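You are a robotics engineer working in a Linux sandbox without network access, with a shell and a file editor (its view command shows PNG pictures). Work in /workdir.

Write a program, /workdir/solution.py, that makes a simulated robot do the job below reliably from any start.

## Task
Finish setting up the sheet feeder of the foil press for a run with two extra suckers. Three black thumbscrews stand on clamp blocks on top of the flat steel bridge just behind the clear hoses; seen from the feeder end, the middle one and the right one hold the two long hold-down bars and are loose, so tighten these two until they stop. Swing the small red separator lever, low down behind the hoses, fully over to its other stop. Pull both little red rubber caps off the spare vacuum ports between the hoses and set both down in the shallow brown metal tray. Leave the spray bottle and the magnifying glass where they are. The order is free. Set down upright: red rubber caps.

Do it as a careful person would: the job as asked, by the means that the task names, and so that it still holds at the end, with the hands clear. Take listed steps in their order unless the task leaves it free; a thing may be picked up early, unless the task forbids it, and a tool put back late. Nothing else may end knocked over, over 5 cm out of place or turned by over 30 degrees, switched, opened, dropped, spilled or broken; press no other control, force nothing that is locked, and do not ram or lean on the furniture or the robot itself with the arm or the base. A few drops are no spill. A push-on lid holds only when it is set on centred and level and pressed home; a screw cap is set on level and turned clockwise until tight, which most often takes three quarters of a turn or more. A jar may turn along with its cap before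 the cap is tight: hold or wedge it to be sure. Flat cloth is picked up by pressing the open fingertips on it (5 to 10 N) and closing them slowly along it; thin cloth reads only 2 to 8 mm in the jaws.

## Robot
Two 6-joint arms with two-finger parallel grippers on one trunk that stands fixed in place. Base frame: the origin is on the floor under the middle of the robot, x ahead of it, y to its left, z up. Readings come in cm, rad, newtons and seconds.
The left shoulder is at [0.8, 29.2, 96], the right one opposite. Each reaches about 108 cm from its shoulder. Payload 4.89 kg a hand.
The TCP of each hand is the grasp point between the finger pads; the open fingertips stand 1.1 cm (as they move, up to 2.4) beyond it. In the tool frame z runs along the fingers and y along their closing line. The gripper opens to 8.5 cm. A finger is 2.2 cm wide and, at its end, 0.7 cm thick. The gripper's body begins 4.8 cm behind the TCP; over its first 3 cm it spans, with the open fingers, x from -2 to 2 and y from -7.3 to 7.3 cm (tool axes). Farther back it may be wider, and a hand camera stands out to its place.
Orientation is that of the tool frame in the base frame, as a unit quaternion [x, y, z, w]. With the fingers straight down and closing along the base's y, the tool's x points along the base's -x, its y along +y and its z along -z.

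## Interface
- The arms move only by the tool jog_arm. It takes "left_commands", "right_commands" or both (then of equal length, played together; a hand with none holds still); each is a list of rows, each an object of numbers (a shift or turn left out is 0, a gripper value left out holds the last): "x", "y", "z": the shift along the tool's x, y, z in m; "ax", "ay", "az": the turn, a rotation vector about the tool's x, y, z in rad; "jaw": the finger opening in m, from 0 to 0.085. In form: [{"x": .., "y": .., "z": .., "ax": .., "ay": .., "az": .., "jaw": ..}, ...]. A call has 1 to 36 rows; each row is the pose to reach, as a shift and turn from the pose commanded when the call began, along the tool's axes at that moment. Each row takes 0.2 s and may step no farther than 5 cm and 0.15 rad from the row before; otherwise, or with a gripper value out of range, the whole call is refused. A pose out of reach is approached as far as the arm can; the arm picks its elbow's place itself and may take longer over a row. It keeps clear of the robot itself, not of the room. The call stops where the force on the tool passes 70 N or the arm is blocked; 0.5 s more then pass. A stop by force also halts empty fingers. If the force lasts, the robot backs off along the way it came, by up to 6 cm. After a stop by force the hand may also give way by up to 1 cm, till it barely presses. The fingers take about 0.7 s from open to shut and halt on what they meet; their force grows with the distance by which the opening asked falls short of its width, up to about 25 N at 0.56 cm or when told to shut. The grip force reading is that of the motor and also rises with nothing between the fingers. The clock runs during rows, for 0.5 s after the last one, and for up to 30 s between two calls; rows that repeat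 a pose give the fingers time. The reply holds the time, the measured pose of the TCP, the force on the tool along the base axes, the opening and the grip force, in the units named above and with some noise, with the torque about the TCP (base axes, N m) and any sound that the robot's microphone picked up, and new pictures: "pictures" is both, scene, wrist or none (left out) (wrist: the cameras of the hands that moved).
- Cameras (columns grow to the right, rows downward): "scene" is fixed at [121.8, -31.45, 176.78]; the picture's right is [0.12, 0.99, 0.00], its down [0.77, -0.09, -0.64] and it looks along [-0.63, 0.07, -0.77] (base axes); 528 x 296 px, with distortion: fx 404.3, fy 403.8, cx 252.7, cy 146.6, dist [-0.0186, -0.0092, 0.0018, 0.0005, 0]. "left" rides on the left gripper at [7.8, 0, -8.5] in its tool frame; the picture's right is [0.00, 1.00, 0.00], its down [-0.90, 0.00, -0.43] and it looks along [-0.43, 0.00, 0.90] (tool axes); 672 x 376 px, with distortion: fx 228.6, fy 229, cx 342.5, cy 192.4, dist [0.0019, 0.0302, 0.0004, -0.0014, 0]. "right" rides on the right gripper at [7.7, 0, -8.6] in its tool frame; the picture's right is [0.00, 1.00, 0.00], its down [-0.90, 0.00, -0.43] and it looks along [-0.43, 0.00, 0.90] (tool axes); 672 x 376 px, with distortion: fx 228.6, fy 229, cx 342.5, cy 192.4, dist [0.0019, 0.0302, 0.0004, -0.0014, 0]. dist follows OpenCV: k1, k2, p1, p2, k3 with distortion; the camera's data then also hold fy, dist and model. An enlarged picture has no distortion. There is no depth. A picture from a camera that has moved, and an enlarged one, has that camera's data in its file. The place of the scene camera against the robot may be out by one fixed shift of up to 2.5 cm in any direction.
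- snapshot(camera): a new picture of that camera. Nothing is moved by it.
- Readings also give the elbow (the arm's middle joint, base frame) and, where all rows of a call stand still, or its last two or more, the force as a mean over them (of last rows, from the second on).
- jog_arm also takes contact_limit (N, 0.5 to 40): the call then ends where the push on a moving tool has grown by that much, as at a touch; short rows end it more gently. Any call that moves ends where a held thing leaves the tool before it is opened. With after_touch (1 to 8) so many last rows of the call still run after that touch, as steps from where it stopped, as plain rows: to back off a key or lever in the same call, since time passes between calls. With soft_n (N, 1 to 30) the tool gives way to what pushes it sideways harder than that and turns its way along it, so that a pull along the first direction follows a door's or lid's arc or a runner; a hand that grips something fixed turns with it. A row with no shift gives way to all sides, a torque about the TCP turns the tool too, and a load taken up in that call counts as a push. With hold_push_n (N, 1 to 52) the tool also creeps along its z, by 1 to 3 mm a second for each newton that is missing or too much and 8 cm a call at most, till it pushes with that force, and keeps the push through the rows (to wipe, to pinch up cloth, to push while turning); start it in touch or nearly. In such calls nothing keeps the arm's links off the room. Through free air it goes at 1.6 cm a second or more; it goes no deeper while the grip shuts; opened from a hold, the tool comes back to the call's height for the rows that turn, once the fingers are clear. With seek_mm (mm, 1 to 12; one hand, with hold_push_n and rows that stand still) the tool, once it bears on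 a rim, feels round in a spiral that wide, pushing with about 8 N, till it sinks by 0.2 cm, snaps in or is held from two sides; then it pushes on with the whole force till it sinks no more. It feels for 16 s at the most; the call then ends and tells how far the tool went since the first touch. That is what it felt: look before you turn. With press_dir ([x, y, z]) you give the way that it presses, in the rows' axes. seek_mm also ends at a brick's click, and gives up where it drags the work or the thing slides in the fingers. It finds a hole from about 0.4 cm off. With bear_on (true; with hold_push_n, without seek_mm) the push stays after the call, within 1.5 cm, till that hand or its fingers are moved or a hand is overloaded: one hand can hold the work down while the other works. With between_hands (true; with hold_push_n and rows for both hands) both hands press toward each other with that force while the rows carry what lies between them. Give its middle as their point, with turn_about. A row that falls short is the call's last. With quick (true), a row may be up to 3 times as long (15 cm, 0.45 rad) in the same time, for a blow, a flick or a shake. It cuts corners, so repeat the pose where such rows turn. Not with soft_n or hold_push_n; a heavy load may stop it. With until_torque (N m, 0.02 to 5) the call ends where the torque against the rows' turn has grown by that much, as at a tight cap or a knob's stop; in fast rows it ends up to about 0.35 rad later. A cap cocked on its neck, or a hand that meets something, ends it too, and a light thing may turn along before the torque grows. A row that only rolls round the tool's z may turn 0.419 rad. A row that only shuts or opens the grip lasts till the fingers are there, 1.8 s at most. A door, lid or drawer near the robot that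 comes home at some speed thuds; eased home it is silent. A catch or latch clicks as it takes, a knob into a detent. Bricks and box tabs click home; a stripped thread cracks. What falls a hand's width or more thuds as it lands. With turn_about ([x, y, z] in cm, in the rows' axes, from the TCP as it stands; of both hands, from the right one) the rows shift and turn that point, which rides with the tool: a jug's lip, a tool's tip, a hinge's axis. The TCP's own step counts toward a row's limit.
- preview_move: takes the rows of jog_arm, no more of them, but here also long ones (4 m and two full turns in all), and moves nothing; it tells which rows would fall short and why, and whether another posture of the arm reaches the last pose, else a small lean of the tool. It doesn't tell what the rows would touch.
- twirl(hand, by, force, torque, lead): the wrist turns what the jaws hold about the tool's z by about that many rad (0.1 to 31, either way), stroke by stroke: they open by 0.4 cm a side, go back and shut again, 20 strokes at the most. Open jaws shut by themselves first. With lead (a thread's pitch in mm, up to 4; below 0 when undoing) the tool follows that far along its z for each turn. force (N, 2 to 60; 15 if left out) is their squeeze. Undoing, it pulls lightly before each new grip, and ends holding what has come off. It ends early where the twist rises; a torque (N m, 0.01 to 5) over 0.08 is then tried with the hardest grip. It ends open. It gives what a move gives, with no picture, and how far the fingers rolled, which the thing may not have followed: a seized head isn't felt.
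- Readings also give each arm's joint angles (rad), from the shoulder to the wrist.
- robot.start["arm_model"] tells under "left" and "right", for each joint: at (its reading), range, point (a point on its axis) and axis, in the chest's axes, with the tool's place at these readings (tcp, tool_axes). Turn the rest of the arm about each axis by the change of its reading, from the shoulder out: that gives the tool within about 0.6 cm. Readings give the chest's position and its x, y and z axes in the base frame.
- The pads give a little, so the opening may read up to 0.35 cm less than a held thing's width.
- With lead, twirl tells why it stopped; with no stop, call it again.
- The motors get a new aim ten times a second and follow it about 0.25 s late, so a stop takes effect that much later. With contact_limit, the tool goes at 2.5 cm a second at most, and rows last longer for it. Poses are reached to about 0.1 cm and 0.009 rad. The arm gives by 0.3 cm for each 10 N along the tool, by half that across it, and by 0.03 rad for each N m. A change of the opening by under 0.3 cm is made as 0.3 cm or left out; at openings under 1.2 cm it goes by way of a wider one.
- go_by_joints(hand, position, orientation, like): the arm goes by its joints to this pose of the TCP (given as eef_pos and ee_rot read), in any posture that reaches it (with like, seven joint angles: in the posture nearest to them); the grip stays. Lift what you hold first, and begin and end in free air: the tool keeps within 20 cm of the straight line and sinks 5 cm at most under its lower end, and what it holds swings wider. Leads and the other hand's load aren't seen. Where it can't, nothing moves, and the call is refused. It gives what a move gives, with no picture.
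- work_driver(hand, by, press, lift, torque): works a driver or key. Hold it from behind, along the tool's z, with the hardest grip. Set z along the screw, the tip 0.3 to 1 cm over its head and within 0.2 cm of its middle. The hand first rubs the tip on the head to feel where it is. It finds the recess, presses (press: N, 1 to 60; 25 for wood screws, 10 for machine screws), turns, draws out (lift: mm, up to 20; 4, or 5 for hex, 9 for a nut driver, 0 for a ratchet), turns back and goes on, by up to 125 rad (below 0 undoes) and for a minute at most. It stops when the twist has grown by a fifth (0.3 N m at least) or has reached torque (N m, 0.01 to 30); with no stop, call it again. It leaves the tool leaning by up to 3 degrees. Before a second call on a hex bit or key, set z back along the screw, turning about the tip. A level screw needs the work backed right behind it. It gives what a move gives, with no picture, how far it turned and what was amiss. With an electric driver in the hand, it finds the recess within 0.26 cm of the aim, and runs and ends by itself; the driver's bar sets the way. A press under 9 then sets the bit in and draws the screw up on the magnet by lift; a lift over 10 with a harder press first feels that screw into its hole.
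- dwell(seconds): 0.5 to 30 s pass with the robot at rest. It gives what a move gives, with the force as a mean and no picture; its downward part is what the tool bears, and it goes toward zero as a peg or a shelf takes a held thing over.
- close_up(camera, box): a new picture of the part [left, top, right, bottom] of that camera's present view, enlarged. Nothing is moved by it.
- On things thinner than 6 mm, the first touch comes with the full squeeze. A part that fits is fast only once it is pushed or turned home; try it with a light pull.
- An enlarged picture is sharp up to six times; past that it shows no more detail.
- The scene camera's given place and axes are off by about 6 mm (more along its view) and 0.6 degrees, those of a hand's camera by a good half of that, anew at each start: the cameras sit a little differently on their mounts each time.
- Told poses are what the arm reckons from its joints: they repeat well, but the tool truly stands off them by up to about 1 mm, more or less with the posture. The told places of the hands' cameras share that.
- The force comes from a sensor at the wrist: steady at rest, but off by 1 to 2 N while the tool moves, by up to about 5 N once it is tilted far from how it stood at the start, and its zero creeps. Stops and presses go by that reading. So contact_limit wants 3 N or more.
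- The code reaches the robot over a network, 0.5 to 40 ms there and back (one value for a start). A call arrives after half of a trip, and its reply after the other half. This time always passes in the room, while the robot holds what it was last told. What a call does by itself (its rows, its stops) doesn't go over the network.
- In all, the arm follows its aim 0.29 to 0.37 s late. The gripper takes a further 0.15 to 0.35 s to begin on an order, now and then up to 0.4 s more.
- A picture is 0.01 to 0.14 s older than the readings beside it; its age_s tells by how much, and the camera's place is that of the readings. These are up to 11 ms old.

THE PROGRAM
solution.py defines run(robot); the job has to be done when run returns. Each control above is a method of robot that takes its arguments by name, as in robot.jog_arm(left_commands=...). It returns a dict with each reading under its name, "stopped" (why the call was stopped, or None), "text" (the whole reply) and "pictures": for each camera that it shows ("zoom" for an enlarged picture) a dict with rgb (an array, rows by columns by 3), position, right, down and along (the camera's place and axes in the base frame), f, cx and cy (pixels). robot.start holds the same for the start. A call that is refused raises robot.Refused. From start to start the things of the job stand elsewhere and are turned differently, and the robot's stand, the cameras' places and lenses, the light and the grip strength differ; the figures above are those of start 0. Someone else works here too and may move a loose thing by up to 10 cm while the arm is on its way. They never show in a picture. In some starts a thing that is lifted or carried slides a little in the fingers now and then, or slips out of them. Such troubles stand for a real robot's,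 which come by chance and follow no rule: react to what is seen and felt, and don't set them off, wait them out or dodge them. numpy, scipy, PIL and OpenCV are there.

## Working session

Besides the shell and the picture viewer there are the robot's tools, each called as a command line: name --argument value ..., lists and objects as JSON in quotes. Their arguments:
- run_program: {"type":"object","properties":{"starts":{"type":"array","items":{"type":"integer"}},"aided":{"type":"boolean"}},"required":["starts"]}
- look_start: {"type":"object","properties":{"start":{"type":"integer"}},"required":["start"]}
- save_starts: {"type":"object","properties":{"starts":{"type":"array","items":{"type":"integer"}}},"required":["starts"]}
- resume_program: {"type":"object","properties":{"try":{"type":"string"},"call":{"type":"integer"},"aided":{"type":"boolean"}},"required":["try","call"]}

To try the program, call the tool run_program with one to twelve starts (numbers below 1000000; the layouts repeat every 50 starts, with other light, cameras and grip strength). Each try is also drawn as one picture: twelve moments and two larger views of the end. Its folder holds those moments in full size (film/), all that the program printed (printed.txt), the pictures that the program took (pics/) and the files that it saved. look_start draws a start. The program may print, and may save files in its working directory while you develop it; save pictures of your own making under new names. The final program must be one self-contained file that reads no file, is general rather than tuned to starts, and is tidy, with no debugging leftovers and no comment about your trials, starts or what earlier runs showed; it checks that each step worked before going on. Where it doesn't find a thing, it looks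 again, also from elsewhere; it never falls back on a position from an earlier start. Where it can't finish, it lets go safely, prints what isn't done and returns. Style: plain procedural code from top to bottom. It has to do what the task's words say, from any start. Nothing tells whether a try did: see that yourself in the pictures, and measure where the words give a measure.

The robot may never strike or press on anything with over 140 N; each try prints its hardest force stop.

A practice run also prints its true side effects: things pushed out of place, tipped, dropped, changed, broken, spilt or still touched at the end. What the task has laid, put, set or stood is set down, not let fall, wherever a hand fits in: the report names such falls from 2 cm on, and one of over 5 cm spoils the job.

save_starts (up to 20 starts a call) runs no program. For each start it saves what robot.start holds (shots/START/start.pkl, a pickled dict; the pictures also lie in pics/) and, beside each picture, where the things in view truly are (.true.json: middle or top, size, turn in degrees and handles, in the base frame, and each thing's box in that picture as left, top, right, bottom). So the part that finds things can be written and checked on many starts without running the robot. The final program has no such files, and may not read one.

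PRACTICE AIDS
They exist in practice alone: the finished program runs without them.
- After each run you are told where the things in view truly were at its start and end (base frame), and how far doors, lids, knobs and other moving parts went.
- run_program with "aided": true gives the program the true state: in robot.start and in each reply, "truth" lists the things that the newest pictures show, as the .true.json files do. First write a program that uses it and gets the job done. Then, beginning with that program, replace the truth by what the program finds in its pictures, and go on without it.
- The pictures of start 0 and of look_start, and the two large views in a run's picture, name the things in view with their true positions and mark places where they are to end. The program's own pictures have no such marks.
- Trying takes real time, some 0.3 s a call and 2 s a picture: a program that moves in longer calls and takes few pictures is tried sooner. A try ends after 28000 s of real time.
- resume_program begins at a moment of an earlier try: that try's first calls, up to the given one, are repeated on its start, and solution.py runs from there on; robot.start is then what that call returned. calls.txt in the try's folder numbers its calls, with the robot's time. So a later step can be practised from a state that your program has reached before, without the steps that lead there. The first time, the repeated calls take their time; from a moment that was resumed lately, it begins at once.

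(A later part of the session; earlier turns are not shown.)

```bash
cd /workdir; ls; ls dev runs; cat dev/lib1.py; cat dev/e3.py; cat dev/e4.py
```

```text
dev
pics
runs
shots
solution.py
start0
dev:
clear.py
e1.py
e2.py
e3.py
e4.py
kin.py
lib0.py
lib1.py
model.py
mont.py
over.py
s1.py
s1f.py
s2.py
s3.py
t2.py
tab.py
tab2.py
tri.py

runs:
002_start1
004_start0
005_start1
006_start1
007_start10
import numpy as np, cv2, pickle
from scipy.spatial.transform import Rotation as Rot
S={'cmd':{}}
def note(r):
    S['last']=r; return r
def pose(hand):
    r=S['last']; return np.array(r[hand+'_eef_pos'],float),Rot.from_quat(r[hand+'_ee_rot']).as_matrix()
def cmd(hand):
    return S['cmd'].get(hand) or pose(hand)
def rz(d): return Rot.from_euler('z',d,degrees=True).as_matrix()
def ry(d): return Rot.from_euler('y',d,degrees=True).as_matrix()
def rx(d): return Rot.from_euler('x',d,degrees=True).as_matrix()
DOWN=np.diag([-1.,1,-1])
def W(p): return S['o']+S['F']@np.array(p,float)
def L(p): return S['F'].T@(np.array(p,float)-S['o'])
def path(robot,hand,way,step=4.0,turn=0.13,jaw=None,tag='',**kw):
    """way: list of (p,R) in press frame"""
    ps=[cmd(hand)]
    for p,R in way:
        p=W(p);R=S['F']@R;p0,R0=ps[-1]; w=Rot.from_matrix(R0.T@R).as_rotvec()
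        n=max(1,int(np.ceil(max(np.linalg.norm(p-p0)/step,np.linalg.norm(w)/turn))))
        ps+=[(p0+(p-p0)*k/n,R0@Rot.from_rotvec(w*k/n).as_matrix()) for k in range(1,n+1)]
    ps=ps[1:]
    while ps:
        part,ps=ps[:36],ps[36:]; p0,R0=cmd(hand); rows=[]
        for p,R in part:
            r=dict(zip(('x','y','z','ax','ay','az'),map(float,np.r_[R0.T@(p-p0)/100,Rot.from_matrix(R0.T@R).as_rotvec()])))
            if jaw is not None: r['jaw']=jaw/100
            rows.append(r)
        r=note(robot.jog_arm(**{hand+'_commands':rows},**kw))
        S['cmd'][hand]=part[-1]
        if r['stopped'] or 'out of reach' in r['text']: S['cmd'][hand]=None; break
    report(hand,tag,part[-1]); return r
def report(hand,tag,goal=None):
    r=S['last'];q,Q=pose(hand); p,R=goal or cmd(hand); F=S['F']
    extra=[l for l in r['text'].split('\n') if not l.startswith(('time_s','left_','right_','chest','left joints','right joints','pictures'))]
    print(f"{tag:8s}t{r['time_s']} at",np.round(L(q),2),'err',np.round(F.T@(q-p),2),np.round(F.T@Rot.from_matrix(Q@R.T).as_rotvec(),3),'F',np.round(F.T@r[hand+'_force'],1),'T',np.round(F.T@r[hand+'_torque'],2),'w',r[hand+'_grip_width'],r[hand+'_finger_force'],r['stopped'] or '',*extra)
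def move(robot,hand,p,R,**kw): return path(robot,hand,[(p,R)],**kw)
def grip(robot,hand,w,n=1,**kw):
    r=note(robot.jog_arm(**{hand+'_commands':[{'jaw':w/100}]*n},**kw)); report(hand,'grip'); return r
def zoom(robot,pic,cam,q,half):
    d=W(q)-pic['position']; z=d@pic['along']; H,Wd=pic['rgb'].shape[:2]
    u=pic['cx']+pic['f']*(d@pic['right'])/z; v=pic['cy']+pic['f']*(d@pic['down'])/z; w=pic['f']*half/z
    b=[max(0,u-w),max(0,v-w*.56),min(Wd,u+w),min(H,v+w*.56)]
    try: return robot.close_up(camera=cam,box=[int(x) for x in b])['pictures']['zoom']
    except robot.Refused as e: print(e)
def show(r,*names):
    for t in r.get('truth') or []:
        if any(n in t['name'] for n in names):
            print('      *',t['name'],np.round(L(t.get('centre',t.get('top'))),1),{k:t[k] for k in('tilt','now','yaw') if k in t})
def setup(robot):
    note(robot.start)
    T={t['name']:t for t in robot.start['truth']}
    a=np.array(T['near right bar thumbscrew']['pivot'][:2]);b=np.array(T['near left bar thumbscrew']['pivot'][:2])
    y=(b-a); yaw=np.degrees(np.arctan2(-y[0],y[1])); yaw=round(yaw/5)*5
    S['o']=np.array([a[0],a[1],0.]);S['F']=rz(yaw)
def cap_tcp(c,Rcap,phi,s=-0.3,h=0.2):
    R=Rcap@ry(-phi)@DOWN
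    corner=c+Rcap@np.array([s,0,-0.7+h])
    return corner-1.1*R[:,0]-2.4*R[:,2],R
def run(robot):
    setup(robot); h='left'; sc=robot.start['pictures']['scene']
    Rc=ry(-21); phi=30
    for cy,ty in((4.75,-21.5),(11.9,-18.8)):
        c=np.array([-15.6,cy,98.2])
        p,R=cap_tcp(c,Rc,phi)
        path(robot,h,[([-25,cy,116],ry(-20)@DOWN),(p-6*R[:,2],R)],jaw=2.0,tag='pre')
        note(robot.dwell(seconds=1)); report(h,'dwell')
        for d in (3,2,1,0):
            r=move(robot,h,p-d*R[:,2],R,step=0.5,tag=f'd{d}',pictures='wrist' if d in(3,0) else 'none',contact_limit=12)
            if d in (3,0): zoom(robot,r['pictures'][h],h,c,5); show(r,'cap','cable','middle sucker')
        zoom(robot,sc,'scene',c,10)
        r=grip(robot,h,0,pictures='wrist'); pic=r['pictures'][h]; zoom(robot,pic,h,c,5); show(r,'cap')
        for d in (0.4,0.8,1.2,1.6):
            r=move(robot,h,p+d*Rc[:,2],R,step=0.2,tag=f'pull{d}')
        r=robot.snapshot(camera=h); show(r,'cap','cable'); zoom(robot,r['pictures'][h],h,c+1.6*Rc[:,2],5); zoom(robot,sc,'scene',c,10)
        p1=p+1.6*Rc[:,2]
        r=path(robot,h,[(p1+[-3,-0.5,0],R),(p1+[-7,-1,1],R)],step=1,tag='out',pictures='wrist'); show(r,'cap','cable')
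        t=np.array([-30.6,ty,99.4+0.7]); q,Q=cap_tcp(t,np.eye(3),phi)
        r=path(robot,h,[(p1+[-10,-3,8],R),(q+[0,0,8],Q),(q+[0,0,1.5],Q)],tag='over',pictures='wrist'); show(r,'cap','tray')
        zoom(robot,r['pictures'][h],h,t+[0,0,1.5],5)
        r=move(robot,h,q+[0,0,-0.5],Q,step=0.1,contact_limit=3,tag='down',pictures='wrist'); show(r,'cap','tray')
        zoom(robot,r['pictures'][h],h,t,5)
        r=grip(robot,h,2.0,pictures='wrist'); show(r,'cap','tray')
        r=move(robot,h,q+[0,0,6],Q,step=1,tag='up',pictures='wrist'); show(r,'cap','tray')
        zoom(robot,r['pictures'][h],h,t,7)
        move(robot,h,q+[0,8,14],Q)
def run(robot):
    setup(robot); h='left'; sc=robot.start['pictures']['scene']
    p,R=pose('right'); move(robot,'right',L(p)+[0,0,15],R); move(robot,'right',L([32,-42,138]),R)
    for yaw in (0,90):
        move(robot,h,[-30,10,112],rz(yaw)@DOWN,jaw=1.8); zoom(robot,sc,'scene',[-30,10,120],22)
    for ky,th,az in ((10.5,18,-23),(0,26,-29)):
        k=np.array([0,ky,97.15])
        def P(a,up=0):
            R=rz(a)@ry(-th)@DOWN@rz(180); return k-1.6*R[:,2]+[0,0,up],R
        if ky: path(robot,h,[([-25,10,120],rz(100)@DOWN),([-20,10,120],P(az-5)[1])])
        path(robot,h,[P(az-5,17 if ky else 4),P(az-5,4)],jaw=3.2,tag='pre',pictures='wrist'); print(S['last']['left_joint angles'])
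        for stroke in range(3):
            r=move(robot,h,*P(az-5),step=1,tag='at',pictures='wrist' if stroke==0 else 'none',contact_limit=8)
            if stroke==0: pic=r['pictures'][h]; zoom(robot,pic,h,k,5); zoom(robot,sc,'scene',k+[0,0,8],25)
            grip(robot,h,0,n=3)
            for a in (10,15,20,25,30,35,40):
                r=move(robot,h,*P(az-5-a+5),turn=0.03,tag=f'a{a}',pictures='wrist' if a in(20,40) else 'none'); show(r,'left bar' if ky else 'right bar')
                if abs(r['left_torque'][2])>0.6: break
            grip(robot,h,3.2)
            path(robot,h,[P(az-40+b) for b in range(5,36,5)],tag='back')
        move(robot,h,*P(az-5,4))
```

```bash
cd /workdir; cat dev/kin.py; cat dev/clear.py; cat dev/s3.py; cat dev/model.py; cat dev/tab.py dev/tab2.py dev/mont.py
```

```text
import numpy as np,pickle
from scipy.spatial.transform import Rotation as Rot
def rz(d): return Rot.from_euler('z',d,degrees=True).as_matrix()
def ry(d): return Rot.from_euler('y',d,degrees=True).as_matrix()
def rx(d): return Rot.from_euler('x',d,degrees=True).as_matrix()
DOWN=np.diag([-1.,1,-1])
J=[0,1,3,4,5,6]
def rod(a,t):
    K=np.array([[0,-a[2],a[1]],[a[2],0,-a[0]],[-a[1],a[0],0]]); return np.eye(3)+np.sin(t)*K+(1-np.cos(t))*K@K
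class Arm:
    def __init__(s,st,h):
        m=st['arm_model'][h]; s.c=np.array(st['chest position'])
        s.at=np.array(m['at'])[J]; s.pt=np.array(m['point'])[J]+s.c; s.ax=np.array(m['axis'])[J]; s.ax/=np.linalg.norm(s.ax,axis=1)[:,None]
        s.rng=np.array(m['range'])[J]; s.tcp=np.array(m['tcp'])+s.c; s.T=np.array(m['tool_axes']).T
    def fk(s,q):
        R=np.eye(3);t=np.zeros(3);P=[];A=[]
        for i in range(6):
            P.append(R@s.pt[i]+t);A.append(R@s.ax[i]); Q=rod(s.ax[i],q[i]-s.at[i]); t=t+R@(s.pt[i]-Q@s.pt[i]); R=R@Q
        return R@s.tcp+t,R@s.T,np.array(P),np.array(A)
    def ik(s,p,R,q):
        q=q.copy()
        for it in range(100):
            x,Q,P,A=s.fk(q); e=np.r_[p-x,30*Rot.from_matrix(R@Q.T).as_rotvec()]
            if np.linalg.norm(e)<0.02: break
            Jm=np.vstack([np.cross(A,x-P).T,30*A.T]); d=np.linalg.solve(Jm.T@Jm+1*np.eye(6),Jm.T@e); d*=min(1,.25/np.abs(d).max())
            q=np.clip(q+d,s.rng[:,0],s.rng[:,1])
        return q,np.linalg.norm(e)
STANDS={0:([89.6,-9.5],0),8:([89.6,-4.5],0),1:([63.03,63.69],45),4:([66.57,67.23],45),6:([70.1,63.69],45)}
def load(k):
    st=pickle.load(open(f'/workdir/shots/{k}/start.pkl','rb')); return st,np.r_[STANDS[k][0],0],rz(STANDS[k][1])
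if __name__=='__main__':
    np.set_printoptions(precision=2,suppress=True,linewidth=200)
    for k in STANDS:
        st,o,F=load(k); a=Arm(st,'left'); print('== stand',k,'base',F.T@(a.pt[0]-o))
        def test(tag,p,R,q0=None):
            q,e=a.ik(o+F@np.array(p,float),F@R,a.at if q0 is None else q0); x,Q,P,A=a.fk(q); l=lambda v:F.T@(v-o)
            print(f'{tag:22s}err {e:5.2f} q',q,'elbow',l(P[2]).round(0),'w1',l(P[3]).round(0),'w2',l(P[4]).round(0)); return q
        for phi,psi in((30,0),(30,20),(40,20),(50,20),(50,0)):
            R=ry(-21)@rz(psi)@ry(-phi)@DOWN; test(f'capL {phi} {psi}',np.array([-15.6,11.9,98.2])-2*R[:,2],R)
        for phi in(30,45):
            R=rz(-65)@ry(-phi)@DOWN; test(f'tray {phi}',np.array([-30.6,-21.5,100.2])-2*R[:,2],R)
        b=F.T@(a.pt[0]-o)
        for ky in (0,10.5):
          az=np.degrees(np.arctan2(ky-b[1],-b[0]))
          for th in ((0,) if k not in(0,8) else (15,20,25,30,35)):
            es=[]
            for d in(-40,-30,-20,0,20,30,40):
                R=rz(az+d)@ry(-th)@DOWN; q,e=a.ik(o+F@(np.array([0,ky,96.9])-1.8*R[:,2]),F@R,a.at); es.append(q[2] if e<.1 else -e)
            print('screw',ky,'az',round(az),'th',th,'elbow angle',np.array(es))
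from kin import *
from model import HOSES
def dense(H,step=0.6):
    H=np.array(H,float); return np.vstack([np.linspace(a,b,max(2,int(np.linalg.norm(b-a)/step)+1)) for a,b in zip(H[:-1],H[1:])])
def boxpts(lo,hi,step=0.6):
    g=[np.linspace(a,b,max(2,int((b-a)/step)+1)) for a,b in zip(lo,hi)]; P=np.array(np.meshgrid(*g)).reshape(3,-1).T
    return P[((P==lo)|(P==hi)).any(1)&(P[:,2]>hi[2]-2)]
OBS={k:(dense(v),{'V':1.0,'C':0.42}.get(k,0.68)) for k,v in HOSES.items()}
OBS['block']=(boxpts((-17.9,6.2,95),(-13.3,8.4,97.5)),0)
OBS['screw']=(np.array([[-15.3,7.05,97.6]]),0.6)
OBS['rod']=(dense([(-17,-10,95.9),(-17,24,95.9)]),0.6)
OBS['mani']=(dense([(-14.5,-2,96),(-14.5,16.5,96)]),0.9)
OBS['bridge']=(boxpts((-1.2,-15,90),(-0.1,28,94.6)),0)
OBS['clampR']=(boxpts((-1.6,-1.6,93),(1.7,2.4,95.4)),0)
OBS['clampL']=(boxpts((-1.6,10.2,93),(1.7,13.6,95.4)),0)
OBS['knobR']=(np.array([[0,0,96.6]]),1.1)
OBS['knobL']=(np.array([[0,10.5,96.6]]),1.1)
OBS['lhouse']=(boxpts((-39,29.5,90),(0,53,98.8),2),0)
OBS['console']=(np.array(np.meshgrid(np.arange(-3,30,2.),[27.,40],np.arange(100,135,2.))).reshape(3,-1).T,0)
def parts(w):
    B=[]
    for s in(1,-1):
        for y0,y1,x,z0,z1 in ((0,.8,1.1,-1.3,2.4),(0,1.5,1.4,-2.4,-1.2),(0,2.4,1.4,-2.9,-1.6),(0,3.2,1.5,-4,-2.6),(0,4.2,1.7,-5.2,-3.8)):
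            a,b=sorted((s*(w/2+y0),s*(w/2+y1))); B.append(('finger',(-x,a,z0),(x,b,z1)))
    B+=[('knuckle',(-1.7,-6.4,-7.3),(1.7,6.4,-5)),('palm',(-2.1,-4.3,-10),(2.1,4.3,-4.8)),('plug',(-6,-1.7,-11.5),(-3.6,1.7,-7.3)),('cam',(3,-1.6,-10.8),(9.5,1.6,-7))]
    return B
def seg(P,a,b):
    t=np.clip((P-a)@(b-a)/((b-a)@(b-a)),0,1); return np.linalg.norm(P-a-t[:,None]*(b-a),axis=1)
def hand_clear(p,R,w,skip=()):
    out={}
    for k,(P,r) in OBS.items():
        if k in skip: continue
        X=(P-p)@R
        for n,lo,hi in parts(w):
            q=np.abs(X-(np.add(lo,hi))/2)-(np.subtract(hi,lo))/2; d=(np.linalg.norm(np.maximum(q,0),axis=1)+np.minimum(q.max(1),0)).min()-r
            out[k,n]=min(d,out.get((k,n),99))
        q=np.c_[np.hypot(X[:,0],X[:,1])-4.1,np.abs(X[:,2]+19.7)-10.3]; out[k,'base']=(np.linalg.norm(np.maximum(q,0),axis=1)+np.minimum(q.max(1),0)).min()-r
    return out
def arm_clear(arm,q,o,F):
    x,Q,P,A=arm.fk(q); P=(P-o)@F; A=A@F; x=F.T@(x-o); z=(F.T@Q)[:,2]; Wc=x-24.2*z
    u=(P[4]-P[3])/np.linalg.norm(P[4]-P[3]); v=(Wc-P[4])/10
    caps={'fore':(P[2],P[3],4.2),'elbow':(P[2]-u*1,P[2]+u*15,6),'w1':(P[3]-u*2,P[4],4.2),'w2':(P[4]-v*2.5,Wc,4.2)}
    return {(k,n):seg(Pt,a,b).min()-r-rr for k,(Pt,r) in OBS.items() for n,(a,b,rr) in caps.items()}
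def worst(d,n=2): return [(k,round(float(v),2)) for k,v in sorted(d.items(),key=lambda x:x[1])[:n]]
def tilted(az,th,roll): return rz(az)@ry(-th)@rz(roll)@DOWN
OBS['bottle']=(np.array(np.meshgrid(np.arange(-56,-34,2.),np.arange(-52,-19,2.),[115.])).reshape(3,-1).T,0)
from clear import *
import sys
from scipy.optimize import minimize
np.set_printoptions(precision=2,suppress=True,linewidth=200)
piv=np.array([-8.6,-0.7,91.1])
keys=['M','R','L','C','V','mani','bridge','clampR','knobR']
PT=np.vstack([OBS[k][0] for k in keys]); RR=np.concatenate([np.full(len(OBS[k][0]),OBS[k][1]) for k in keys])
m=(np.abs(PT[:,1]-2)<20); PT=PT[m];RR=RR[m]
def fast(p,R,w):
    B=parts(w); lo=np.array([b[1] for b in B]);hi=np.array([b[2] for b in B]); X=(PT-p)@R
    q=np.abs(X[:,None]-(lo+hi)/2)-(hi-lo)/2; d=(np.linalg.norm(np.maximum(q,0),axis=2)+np.minimum(q.max(2),0)).min(1)
    q=np.c_[np.hypot(X[:,0],X[:,1])-4.0,np.abs(X[:,2]+19.7)-10.3]; e=np.linalg.norm(np.maximum(q,0),axis=1)+np.minimum(q.max(1),0)
    return (np.minimum(d,e)-RR).min()
def slack(b,p,R):
    Wc=p-24.2*R[:,2]; d=Wc-b; r=np.hypot(d[0],d[1]); a=np.arctan2(d[1],d[0])+np.arcsin(13.4/r)
    n=np.array([-np.sin(a),np.cos(a),0]); v=np.cross(n,R[:,2]); v/=np.linalg.norm(v); v*=np.sign(v[:2]@d[:2])
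    w1=Wc-10*v+13.4*n-b; return 81.7-np.linalg.norm(w1)
def poses(tx,ty,yaw,w,r0=3.9):
    R=ry(-tx)@rx(ty)@rz(yaw)@DOWN
    if w==0:
        C=np.array([R@np.array([sx*1.1,sy*0.75,2.4]) for sx in(1,-1) for sy in(1,-1)])
    else:
        s=-np.sign(R[0,1]); C=np.array([R@np.array([sx*1.1,s*w/2,2.4]) for sx in(1,-1)])
    wt=np.exp(2*(C[:,0]*np.cos(.35)-C[:,2]*np.sin(.35))); c=wt@C/wt.sum(); c[0]=C[:,0].max()
    return R,piv+[-.65,0,r0-.3]-c,piv+[r0*np.sin(.7)-.2,0,r0*np.cos(.7)]-c
if __name__=='__main__':
  for k in (0,8):
    st,o,F=load(k); arm=Arm(st,'left'); b=F.T@(arm.pt[0]-o); print('stand',k)
    for w in (0,2,4):
      res=[]
      for yaw in range(0,360,15):
        if w and abs(np.sin(np.radians(yaw)))<.7: continue
        best=None
        for ty in range(-40,21,5):
            T=[]
            for end in(0,1):
                for tx in np.arange(-25,30,1.):
                    R,a,e=poses(tx,ty,yaw,w); p=e if end else a+[0,0,1.8]
                    if slack(b,p,R)>0.5: break
                T.append((tx,min(fast(p,R,w),9 if end else fast(a,R,w))))
            c=min(T[0][1],T[1][1])
            if best is None or c>best[0]: best=(round(c,2),yaw,ty,np.array(T).ravel())
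        res.append(best)
      res.sort(key=lambda x:-x[0])
      for r in res[:4]: print(w,*r)
import numpy as np
HOSES={
'M':[(-14.7,8.9,97),(-15.7,8.9,100.6),(-16.3,8.2,104),(-16.4,7.3,107.6),(-14.6,6.4,110),(-12.4,6.0,108.4),(-11.2,6.7,103.5),(-11.2,7.1,99.4),(-12,6.5,94.5)],
'L':[(-15,15.3,97),(-16.4,14.9,101),(-16.7,15.7,106.4),(-14.6,17.3,108.8),(-12.3,18.8,106.4),(-11.7,19,101.4),(-11.5,18.4,96.7),(-12,16.5,93.5)],
'R':[(-14.7,1.3,97),(-15.9,1.3,102.4),(-15.8,-0.3,106.2),(-14.3,-3.7,107.5),(-12.7,-7.1,105.3),(-11.9,-7,101.7),(-11.8,-5.6,97),(-12.3,-4.2,94)],
'V':[(-14.5,-2.4,96),(-14.3,-7,97.5),(-13.4,-12.6,102.4),(-10.5,-18,106.5),(-6.7,-22,105),(-4.7,-22.6,97.7)],
'C':[(-4.8,9.8,93.3),(-6.9,10.3,96.1),(-11.3,10.6,98.4),(-14.05,11.3,99.35),(-16.1,12.2,100.05),(-17.8,13.2,100.5),(-19,14.5,100.6),(-19.6,16.5,100.5),(-19.3,22,100.3),(-15.2,29.5,100.2),(-7.2,33.8,100.1)]}
import json,pickle,numpy as np,glob,os
def things(s):
    T={}
    for c in ['scene','left','right']:
        for t in json.load(open(f'/workdir/shots/{s}/pics/000_{c}.true.json'))['things']:
            n=t['name']+('_top' if 'top' in t else '')
            T.setdefault(n,t)
    return T
if __name__=='__main__':
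  for s in sorted(int(x) for x in os.listdir('/workdir/shots')):
    T=things(s); st=pickle.load(open(f'/workdir/shots/{s}/start.pkl','rb'))
    print('==',s,st['left_eef_pos'],st['right_eef_pos'],st['pictures']['scene']['position'],st['chest position'])
    for n,t in sorted(T.items()):
        if 'thumb' in n or 'lever' in n: print('  ',n,t['pivot'],t['axis'],t['now'],t['shut_open'],t['handles'])
        elif 'cap' in n: print('  ',n,t['centre'],t['yaw'],t['tilt'],t['size'])
        elif n=='shallow parts tray' or n in('spray bottle','magnifying glass'): print('  ',n,t['centre'],t['yaw'],t['size'])
from tab import *
def frame(T):
    a=np.array(T['near right bar thumbscrew']['pivot'][:2]);b=np.array(T['near left bar thumbscrew']['pivot'][:2])
    y=(b-a)/np.linalg.norm(b-a); yaw=np.degrees(np.arctan2(-y[0],y[1])); yaw=round(yaw/5)*5
    c,s=np.cos(np.radians(yaw)),np.sin(np.radians(yaw))
    return a,yaw,np.array([[c,-s],[s,c]])
if __name__=='__main__':
  names=set()
  for s in sorted(int(x) for x in os.listdir('/workdir/shots')):
    T=things(s); st=pickle.load(open(f'/workdir/shots/{s}/start.pkl','rb'))
    names|=set(T)
    if 'near right bar thumbscrew' not in T or 'near left bar thumbscrew' not in T: print(s,'missing');continue
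    a,yaw,R=frame(T)
    L=lambda n:(np.round(R.T@(np.array(T[n]['centre'][:2])-a),1).tolist()+[T[n].get('yaw',0)-yaw]) if n in T else None
    P=lambda p:np.round(R.T@(np.array(p[:2])-a),1).tolist()+[p[2]]
    print(s,a,yaw,'tray',L('shallow parts tray'),'bottle',L('spray bottle'),'cap',L('right red port cap'),'L',P(st['left_eef_pos']),'R',P(st['right_eef_pos']))
  print(names)
import sys,cv2,numpy as np
def mont(files,out,cols=3,scale=1.0):
    ims=[cv2.imread(f) if isinstance(f,str) else f for f in files]
    ims=[cv2.resize(i,None,fx=scale,fy=scale,interpolation=cv2.INTER_AREA if scale<1 else cv2.INTER_CUBIC) for i in ims]
    h=max(i.shape[0] for i in ims);w=max(i.shape[1] for i in ims)
    rows=(len(ims)+cols-1)//cols
    M=np.zeros((rows*h,cols*w,3),np.uint8)
    for k,i in enumerate(ims): M[k//cols*h:k//cols*h+i.shape[0],k%cols*w:k%cols*w+i.shape[1]]=i
    cv2.imwrite(out,M)
if __name__=='__main__':
    mont(sys.argv[4:],sys.argv[1],int(sys.argv[2]),float(sys.argv[3]))
```

```bash
cd /workdir; python3 dev/tab2.py; ls runs/005_start1 runs/005_start1/pics | head -80; cat dev/e2.py; cat runs/005_start1/printed.txt | head -40
```

```text
0 [89.6 -9.5] 0 tray [-30.6, -21.5, -90.0] bottle [-46.0, -36.0, 5.0] cap [-15.6, 4.7, -91.0] L [-43.6, 20.8, 121.89] R [-41.7, -19.7, 126.3]
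1 [63.  63.7] 45 tray [-30.5, -21.5, -90.0] bottle [-47.0, -32.2, 3.0] cap [-15.6, 4.8, -91.0] L [-18.6, 3.4, 125.92] R [-57.3, -21.9, 115.76]
2 [63.  63.7] 45 tray [-30.5, -21.5, -90.0] bottle [-41.6, -34.9, 78.0] cap [-15.6, 4.8, -91.0] L [-34.3, 8.4, 123.5] R [-62.0, -27.9, 121.2]
3 [63.  63.7] 45 tray [-30.5, -21.5, -90.0] bottle [-46.2, -29.4, 111.0] cap [-15.6, 4.8, -91.0] L [-24.5, 45.3, 125.31] R [-57.7, -22.6, 121.33]
4 [66.6 67.2] 45 tray [-30.6, -21.4, -90.0] bottle [-49.0, -28.4, 90.0] cap [-15.6, 4.8, -91.0] L [-31.2, 12.3, 120.45] R [-59.1, -31.8, 115.76]
5 [66.6 67.2] 45 tray [-30.6, -21.4, -90.0] bottle [-48.4, -26.9, -101.0] cap [-15.6, 4.8, -91.0] L [-27.1, 44.9, 120.64] R [-66.4, -27.2, 118.93]
6 [70.1 63.7] 45 tray None bottle [-46.4, -34.4, -30.0] cap [-15.6, 4.8, -91.0] L [-31.1, 9.8, 119.77] R [-66.4, -22.1, 122.8]
7 [63.  63.7] 45 tray [-30.5, -21.5, -90.0] bottle [-46.5, -28.8, -15.0] cap [-15.6, 4.8, -91.0] L [-31.2, 11.7, 128.56] R [-61.4, -27.1, 126.71]
8 [89.6 -4.5] 0 tray [-30.6, -21.5, -90.0] bottle [-44.8, -31.6, 126.0] cap [-15.6, 4.7, -91.0] L [-52.7, 16.5, 126.61] R [-48.2, -18.7, 126.0]
9 [89.6 -4.5] 0 tray [-30.6, -21.5, -90.0] bottle [-47.3, -44.8, 168.0] cap None L [-52.3, 15.1, 127.31] R [-39.4, -20.5, 121.45]
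10 [89.6 -4.5] 0 tray [-30.6, -21.5, -90.0] bottle [-47.2, -29.3, -126.0] cap [-15.6, 4.7, -91.0] L [-44.0, 17.7, 118.17] R [-37.6, -16.5, 118.97]
11 [63.  63.7] 45 tray [-30.5, -21.5, -90.0] bottle [-43.6, -35.5, 49.0] cap [-15.6, 4.8, -91.0] L [-19.4, 44.8, 120.88] R [-60.3, -26.0, 120.32]
12 [89.6 -4.5] 0 tray [-30.6, -21.5, -90.0] bottle [-46.0, -31.6, 176.0] cap [-15.6, 4.8, -91.0] L [-53.3, 18.3, 127.18] R [-45.8, -13.7, 124.44]
13 [89.6 -4.5] 0 tray [-30.6, -21.5, -90.0] bottle [-46.8, -28.7, 60.0] cap [-15.6, 4.8, -91.0] L [-44.0, 17.4, 122.56] R [-46.1, -14.5, 123.49]
14 [63.  63.7] 45 tray [-30.5, -21.5, -90.0] bottle [-43.8, -38.5, 98.0] cap [-15.6, 4.8, -91.0] L [-24.7, 3.6, 127.83] R [-57.8, -22.8, 115.8]
15 [63.  63.7] 45 tray [-30.5, -21.5, -90.0] bottle [-45.3, -35.6, 98.0] cap [-15.6, 4.8, -91.0] L [-19.5, 44.8, 119.62] R [-62.0, -27.8, 124.71]
16 [63.  63.7] 45 tray [-30.5, -21.5, -90.0] bottle [-43.8, -29.7, -119.0] cap [-15.6, 4.8, -91.0] L [-33.6, 1.8, 126.29] R [-61.4, -27.2, 124.52]
17 [63.  63.7] 45 tray None bottle [-45.7, -30.4, -189.0] cap [-15.6, 4.8, -91.0] L [-21.3, 3.3, 122.89] R [-59.4, -25.0, 123.01]
18 [66.5 67.3] 45 tray [-30.6, -21.6, -90.0] bottle [-46.7, -31.7, 111.0] cap [-15.6, 4.7, -91.0] L [-29.1, 4.8, 128.47] R [-57.1, -29.5, 117.87]
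19 [89.6 -4.5] 0 tray [-30.6, -21.5, -90.0] bottle [-45.3, -28.8, -171.0] cap [-15.6, 4.7, -91.0] L [-38.8, 28.2, 119.47] R [-35.8, -22.9, 121.01]
20 [89.6 -4.5] 0 tray [-30.6, -21.5, -90.0] bottle [-48.2, -40.4, -70.0] cap [-15.6, 4.7, -91.0] L [-37.5, 25.2, 120.58] R [-47.6, -17.5, 128.39]
21 [66.6 67.2] 45 tray None bottle [-45.6, -31.0, 31.0] cap [-15.6, 4.8, -91.0] L [-32.6, 12.5, 124.99] R [-66.3, -26.9, 120.37]
22 [63.  63.7] 45 tray [-30.5, -21.5, -90.0] bottle [-45.5, -34.6, -162.0] cap [-15.6, 4.8, -91.0] L [-27.2, 5.2, 120.75] R [-60.4, -26.0, 120.67]
23 [63.  63.7] 45 tray [-30.5, -21.5, -90.0] bottle [-46.2, -34.2, -19.0] cap [-15.6, 4.8, -91.0] L [-24.1, 1.5, 124.66] R [-60.6, -26.2, 118.53]
24 [63.  63.7] 45 tray [-30.5, -21.5, -90.0] bottle [-46.1, -29.0, -119.0] cap [-15.6, 4.8, -91.0] L [-34.1, 7.7, 118.53] R [-57.8, -22.9, 115.72]
25 [66.6 67.2] 45 tray None bottle [-47.3, -35.1, -42.0] cap [-15.6, 4.8, -91.0] L [-25.4, 9.8, 119.87] R [-66.1, -26.7, 123.39]
26 [66.5 67.3] 45 tray [-30.6, -21.6, -90.0] bottle [-46.7, -33.3, -129.0] cap [-15.6, 4.7, -91.0] L [-28.6, 45.1, 123.39] R [-66.8, -27.6, 124.69]
27 [63.  63.7] 45 tray [-30.5, -21.5, -90.0] bottle [-46.8, -35.2, -20.0] cap [-15.6, 4.8, -91.0] L [-19.9, 44.8, 127.84] R [-54.8, -32.7, 115.73]
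28 [63.  63.7] 45 tray [-30.5, -21.5, -90.0] bottle [-45.8, -27.2, 7.0] cap [-15.6, 4.8, -91.0] L [-29.5, 5.6, 128.43] R [-59.8, -25.4, 122.17]
29 [63.  63.7] 45 tray [-30.5, -21.5, -90.0] bottle [-44.1, -29.6, -105.0] cap [-15.6, 4.8, -91.0] L [-33.9, 5.9, 128.63] R [-60.9, -26.6, 123.75]
30 [63.  63.7] 45 tray [-30.5, -21.5, -90.0] bottle [-47.4, -27.3, -113.0] cap [-15.6, 4.8, -91.0] L [-24.2, 45.3, 123.12] R [-60.0, -25.5, 122.08]
31 [66.5 67.3] 45 tray None bottle [-47.5, -33.4, 100.0] cap [-15.6, 4.7, -91.0] L [-22.2, 4.4, 119.7] R [-63.4, -23.5, 124.11]
32 [63.  63.7] 45 tray [-30.5, -21.5, -90.0] bottle [-43.7, -35.4, -197.0] cap [-15.6, 4.8, -91.0] L [-34.0, 6.5, 128.02] R [-57.9, -23.0, 123.4]
33 [63.  63.7] 45 tray [-30.5, -21.5, -90.0] bottle [-46.9, -38.0, -64.0] cap [-15.6, 4.8, -91.0] L [-28.1, 47.0, 128.36] R [-58.1, -23.1, 122.15]
34 [63.  63.7] 45 tray None bottle [-47.5, -35.2, 58.0] cap [-15.6, 4.8, -91.0] L [-28.0, 12.1, 120.66] R [-58.9, -24.2, 123.8]
35 [63.  63.7] 45 tray [-30.5, -21.5, -90.0] bottle [-46.6, -30.2, 129.0] cap [-15.6, 4.8, -91.0] L [-34.0, 6.8, 122.92] R [-58.4, -23.7, 115.71]
36 [63.  63.7] 45 tray [-30.5, -21.5, -90.0] bottle [-43.4, -27.7, 92.0] cap [-15.6, 4.8, -91.0] L [-22.1, 44.8, 118.88] R [-60.7, -26.4, 123.9]
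37 [66.6 67.2] 45 tray [-30.6, -21.4, -90.0] bottle [-44.9, -28.6, 2.0] cap [-15.6, 4.8, -91.0] L [-39.1, 7.5, 125.8] R [-59.7, -32.5, 118.09]
38 [70.1 63.7] 45 tray None bottle [-42.9, -28.7, 92.0] cap [-15.6, 4.8, -91.0] L [-39.4, 14.2, 118.28] R [-63.9, -19.3, 127.29]
39 [66.5 67.3] 45 tray None bottle [-47.2, -31.2, -194.0] cap [-15.6, 4.7, -91.0] L [-36.2, 11.8, 121.26] R [-66.1, -26.9, 123.73]
{'spray bottle', 'blue suction knob', 'spray bottle trigger', 'pile table', 'shallow parts tray', 'left sucker hose', 'middle sucker hose', 'near right bar thumbscrew', 'air blast knob', 'spare bridge clamp', 'grey sensor cable', 'sucker carriage', 'magnifying glass', 'main vacuum hose', 'shallow parts tray_top', 'sucker bar', 'near left bar thumbscrew', 'blank cream card', 'red separator lever', 'spare clamp thumbscrew', 'ruler', 'right red port cap', 'right sucker hose', 'left red port cap'}
runs/005_start1:
calls.txt
film
film.png
keep.pkl
pics
printed.txt
solution.py

runs/005_start1/pics:
000_left.json
000_left.png
000_right.json
000_right.png
000_scene.json
000_scene.png
001_left.json
001_left.png
001_scene.json
001_scene.png
002_left.json
002_left.png
003_left.json
003_left.png
004_left.json
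004_left.png
006_zoom.json
006_zoom.png
007_left.json
007_left.png
008_zoom.json
008_zoom.png
009_zoom.json
009_zoom.png
010_zoom.json
010_zoom.png
011_left.json
011_left.png
012_zoom.json
012_zoom.png
013_zoom.json
013_zoom.png
014_zoom.json
014_zoom.png
015_left.json
015_left.png
015_scene.json
015_scene.png
016_zoom.json
016_zoom.png
017_zoom.json
017_zoom.png
018_zoom.json
018_zoom.png
019_zoom.json
019_zoom.png
020_left.json
020_left.png
021_zoom.json
021_zoom.png
022_zoom.json
022_zoom.png
023_zoom.json
023_zoom.png
024_left.json
024_left.png
025_zoom.json
025_zoom.png
026_zoom.json
026_zoom.png
027_zoom.json
027_zoom.png
028_left.json
028_left.png
030_left.json
030_left.png
031_left.json
031_left.png
033_zoom.json
033_zoom.png
def run(robot):
    note(robot.start)
    o,yaw=truth_frame(robot.start['truth']); F=rz(yaw)
    h='left'
    keep=[]
    def view(p,R,zoom=(),half=12,both=False):
        r=move(robot,h,o+F@np.array(p,float),F@R,pictures='both' if both else 'wrist')
        pic=r['pictures'][h]; keep.append((pic,pose(h)))
        for q,half in zoom:
            d=o+F@np.array(q,float)-pic['position']; z=d@pic['along']
            u=pic['cx']+pic['f']*(d@pic['right'])/z; v=pic['cy']+pic['f']*(d@pic['down'])/z
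            w=pic['f']*half/z
            b=[max(0,u-w),max(0,v-w*.56),min(672,u+w),min(376,v+w*.56)]
            try:
                z=robot.close_up(camera=h,box=[int(x) for x in b]); keep.append((z['pictures']['zoom'],pose(h)))
            except robot.Refused as e: print(e)
        return r
    C=([-15.6,8.3,98.2],11); K=([0,5,97],11); L=([-8.6,-.7,93],8)
    view([-20,5,140],DOWN,both=True)
    view([-25,-10,135],DOWN)
    view([-25,15,135],rx(15)@DOWN)
    view([-25,8,118],DOWN,[C])
    view([-12,8,118],DOWN,[C,K,L])
    view([2,5,118],DOWN,[C,K,L])
    view([-10,-8,118],rz(90)@DOWN,[C,K,L],both=True)
    robot.close_up(camera='scene',box=[130,0,330,112])
    view([-8,8,118],rz(90)@DOWN,[C,K,L])
    view([-10,6,118],rz(160)@DOWN,[C,K,L])
    view([-10,6,118],rz(60)@DOWN)
    view([-10,6,118],rz(-30)@DOWN)
    view([-14,16,118],rz(-90)@DOWN,[C,K,L])
    view([-24,8,116],DOWN)
    view([-24,8,104],ry(-45)@DOWN,[C])
    view([-24,-2,104],ry(-45)@DOWN,[C])
    view([-24,8,118],DOWN)
    pickle.dump((keep,o,yaw),open('keep.pkl','wb'))
move left t 2.1 err [-0.02 -0.02 -0.02] 0.004 F [-0.8, -0.2, -0.3] T [0.03, -0.09, -0.03] w 8.53 0.1 None
move left t 3.8 err [-0.04 -0.01 -0.06] 0.003 F [-0.3, 0.3, 0.5] T [-0.06, -0.02, 0.01] w 8.53 0.1 None
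move left t 5.8 err [-0.05 -0.03  0.06] 0.005 F [-0.6, 0.4, 0.9] T [-0.05, -0.1, -0.02] w 8.53 0.2 None
move left t 7.5 err [ 0.    0.06 -0.02] 0.011 F [-0.4, 0.0, 1.3] T [-0.01, -0.06, 0.01] w 8.53 0.1 None
move left t 8.9 err [ 0.03 -0.01  0.01] 0.007 F [-0.7, -0.1, 0.1] T [-0.01, -0.12, 0.02] w 8.53 0.1 None
move left t 10.5 err [-0.01  0.08  0.03] 0.006 F [-0.5, -0.2, -0.2] T [0.0, -0.06, 0.01] w 8.53 0.0 None
move left t 13.8 err [-0.1  -0.   -0.08] 0.012 F [-0.7, 0.4, 0.2] T [-0.08, -0.08, 0.01] w 8.53 0.0 None
move left t 15.5 err [ 0.02  0.01 -0.12] 0.009 F [0.0, 0.0, -0.1] T [-0.01, -0.01, 0.01] w 8.53 0.1 None
move left t 18.2 err [ 0.02 -0.    0.01] 0.002 F [0.1, 0.4, -0.2] T [-0.08, 0.04, 0.0] w 8.53 0.1 None
move left t 21.8 err [ 0.02 -0.03  0.01] 0.004 F [-0.4, -0.5, -0.1] T [0.09, -0.03, 0.01] w 8.53 0.1 None
move left t 25.0 err [ 0.    0.03 -0.03] 0.007 F [-0.3, -0.1, 0.4] T [0.0, -0.03, 0.03] w 8.53 0.1 None
move left t 27.4 err [-0.06  0.07 -0.04] 0.004 F [-0.3, -0.4, -0.1] T [0.06, -0.05, 0.0] w 8.53 0.1 None
move left t 30.8 err [ 0.04 -0.04  0.06] 0.006 F [-0.7, 0.6, 0.6] T [-0.08, -0.07, -0.01] w 8.53 0.0 None
move left t 32.6 err [-0.04 -0.02 -0.04] 0.007 F [0.5, -1.0, 2.1] T [-0.07, 0.17, 0.17] w 8.53 0.1 None
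move left t 33.9 err [ 0.08 -0.01  0.03] 0.009 F [-0.1, -0.1, 1.4] T [-0.11, 0.07, -0.01] w 8.53 0.0 None
move left t 35.9 err [-0.02 -0.01  0.06] 0.007 F [-0.5, -0.3, 0.2] T [0.01, -0.07, 0.01] w 8.53 0.0 None
```

View /workdir/start0/pics/000_left.png

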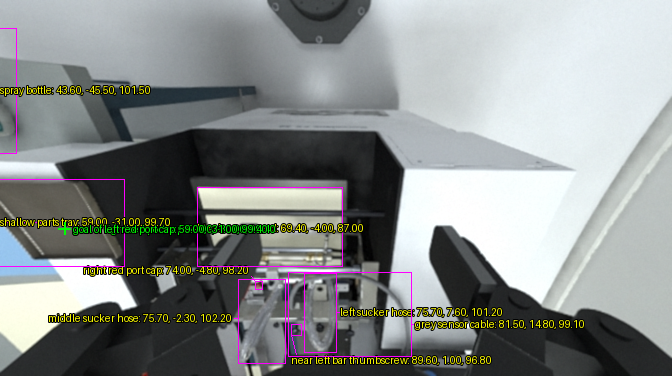

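View /workdir/start0/pics/000_scene.png

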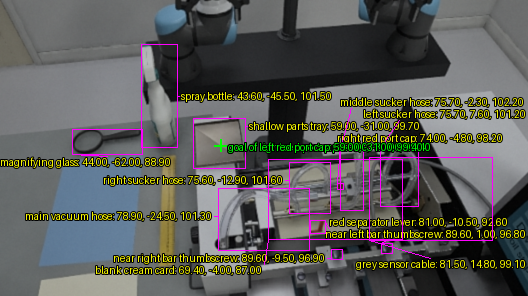

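```bash
cd /workdir; P=runs/005_start1/pics; python3 dev/mont.py /tmp/m.png 2 1 $P/001_left.png $P/002_left.png $P/003_left.png $P/004_left.png $P/007_left.png $P/011_left.png; python3 dev/mont.py /tmp/m2.png 2 1 $P/015_left.png $P/020_left.png $P/024_left.png $P/028_left.png $P/030_left.png $P/031_left.png; ls $P | grep png | tr '\n' ' '
```

```text
000_left.png 000_right.png 000_scene.png 001_left.png 001_scene.png 002_left.png 003_left.png 004_left.png 006_zoom.png 007_left.png 008_zoom.png 009_zoom.png 010_zoom.png 011_left.png 012_zoom.png 013_zoom.png 014_zoom.png 015_left.png 015_scene.png 016_zoom.png 017_zoom.png 018_zoom.png 019_zoom.png 020_left.png 021_zoom.png 022_zoom.png 023_zoom.png 024_left.png 025_zoom.png 026_zoom.png 027_zoom.png 028_left.png 030_left.png 031_left.png 033_zoom.png 034_zoom.png 035_zoom.png 036_left.png 037_left.png 039_zoom.png 040_left.png 041_zoom.png 042_left.png 
```

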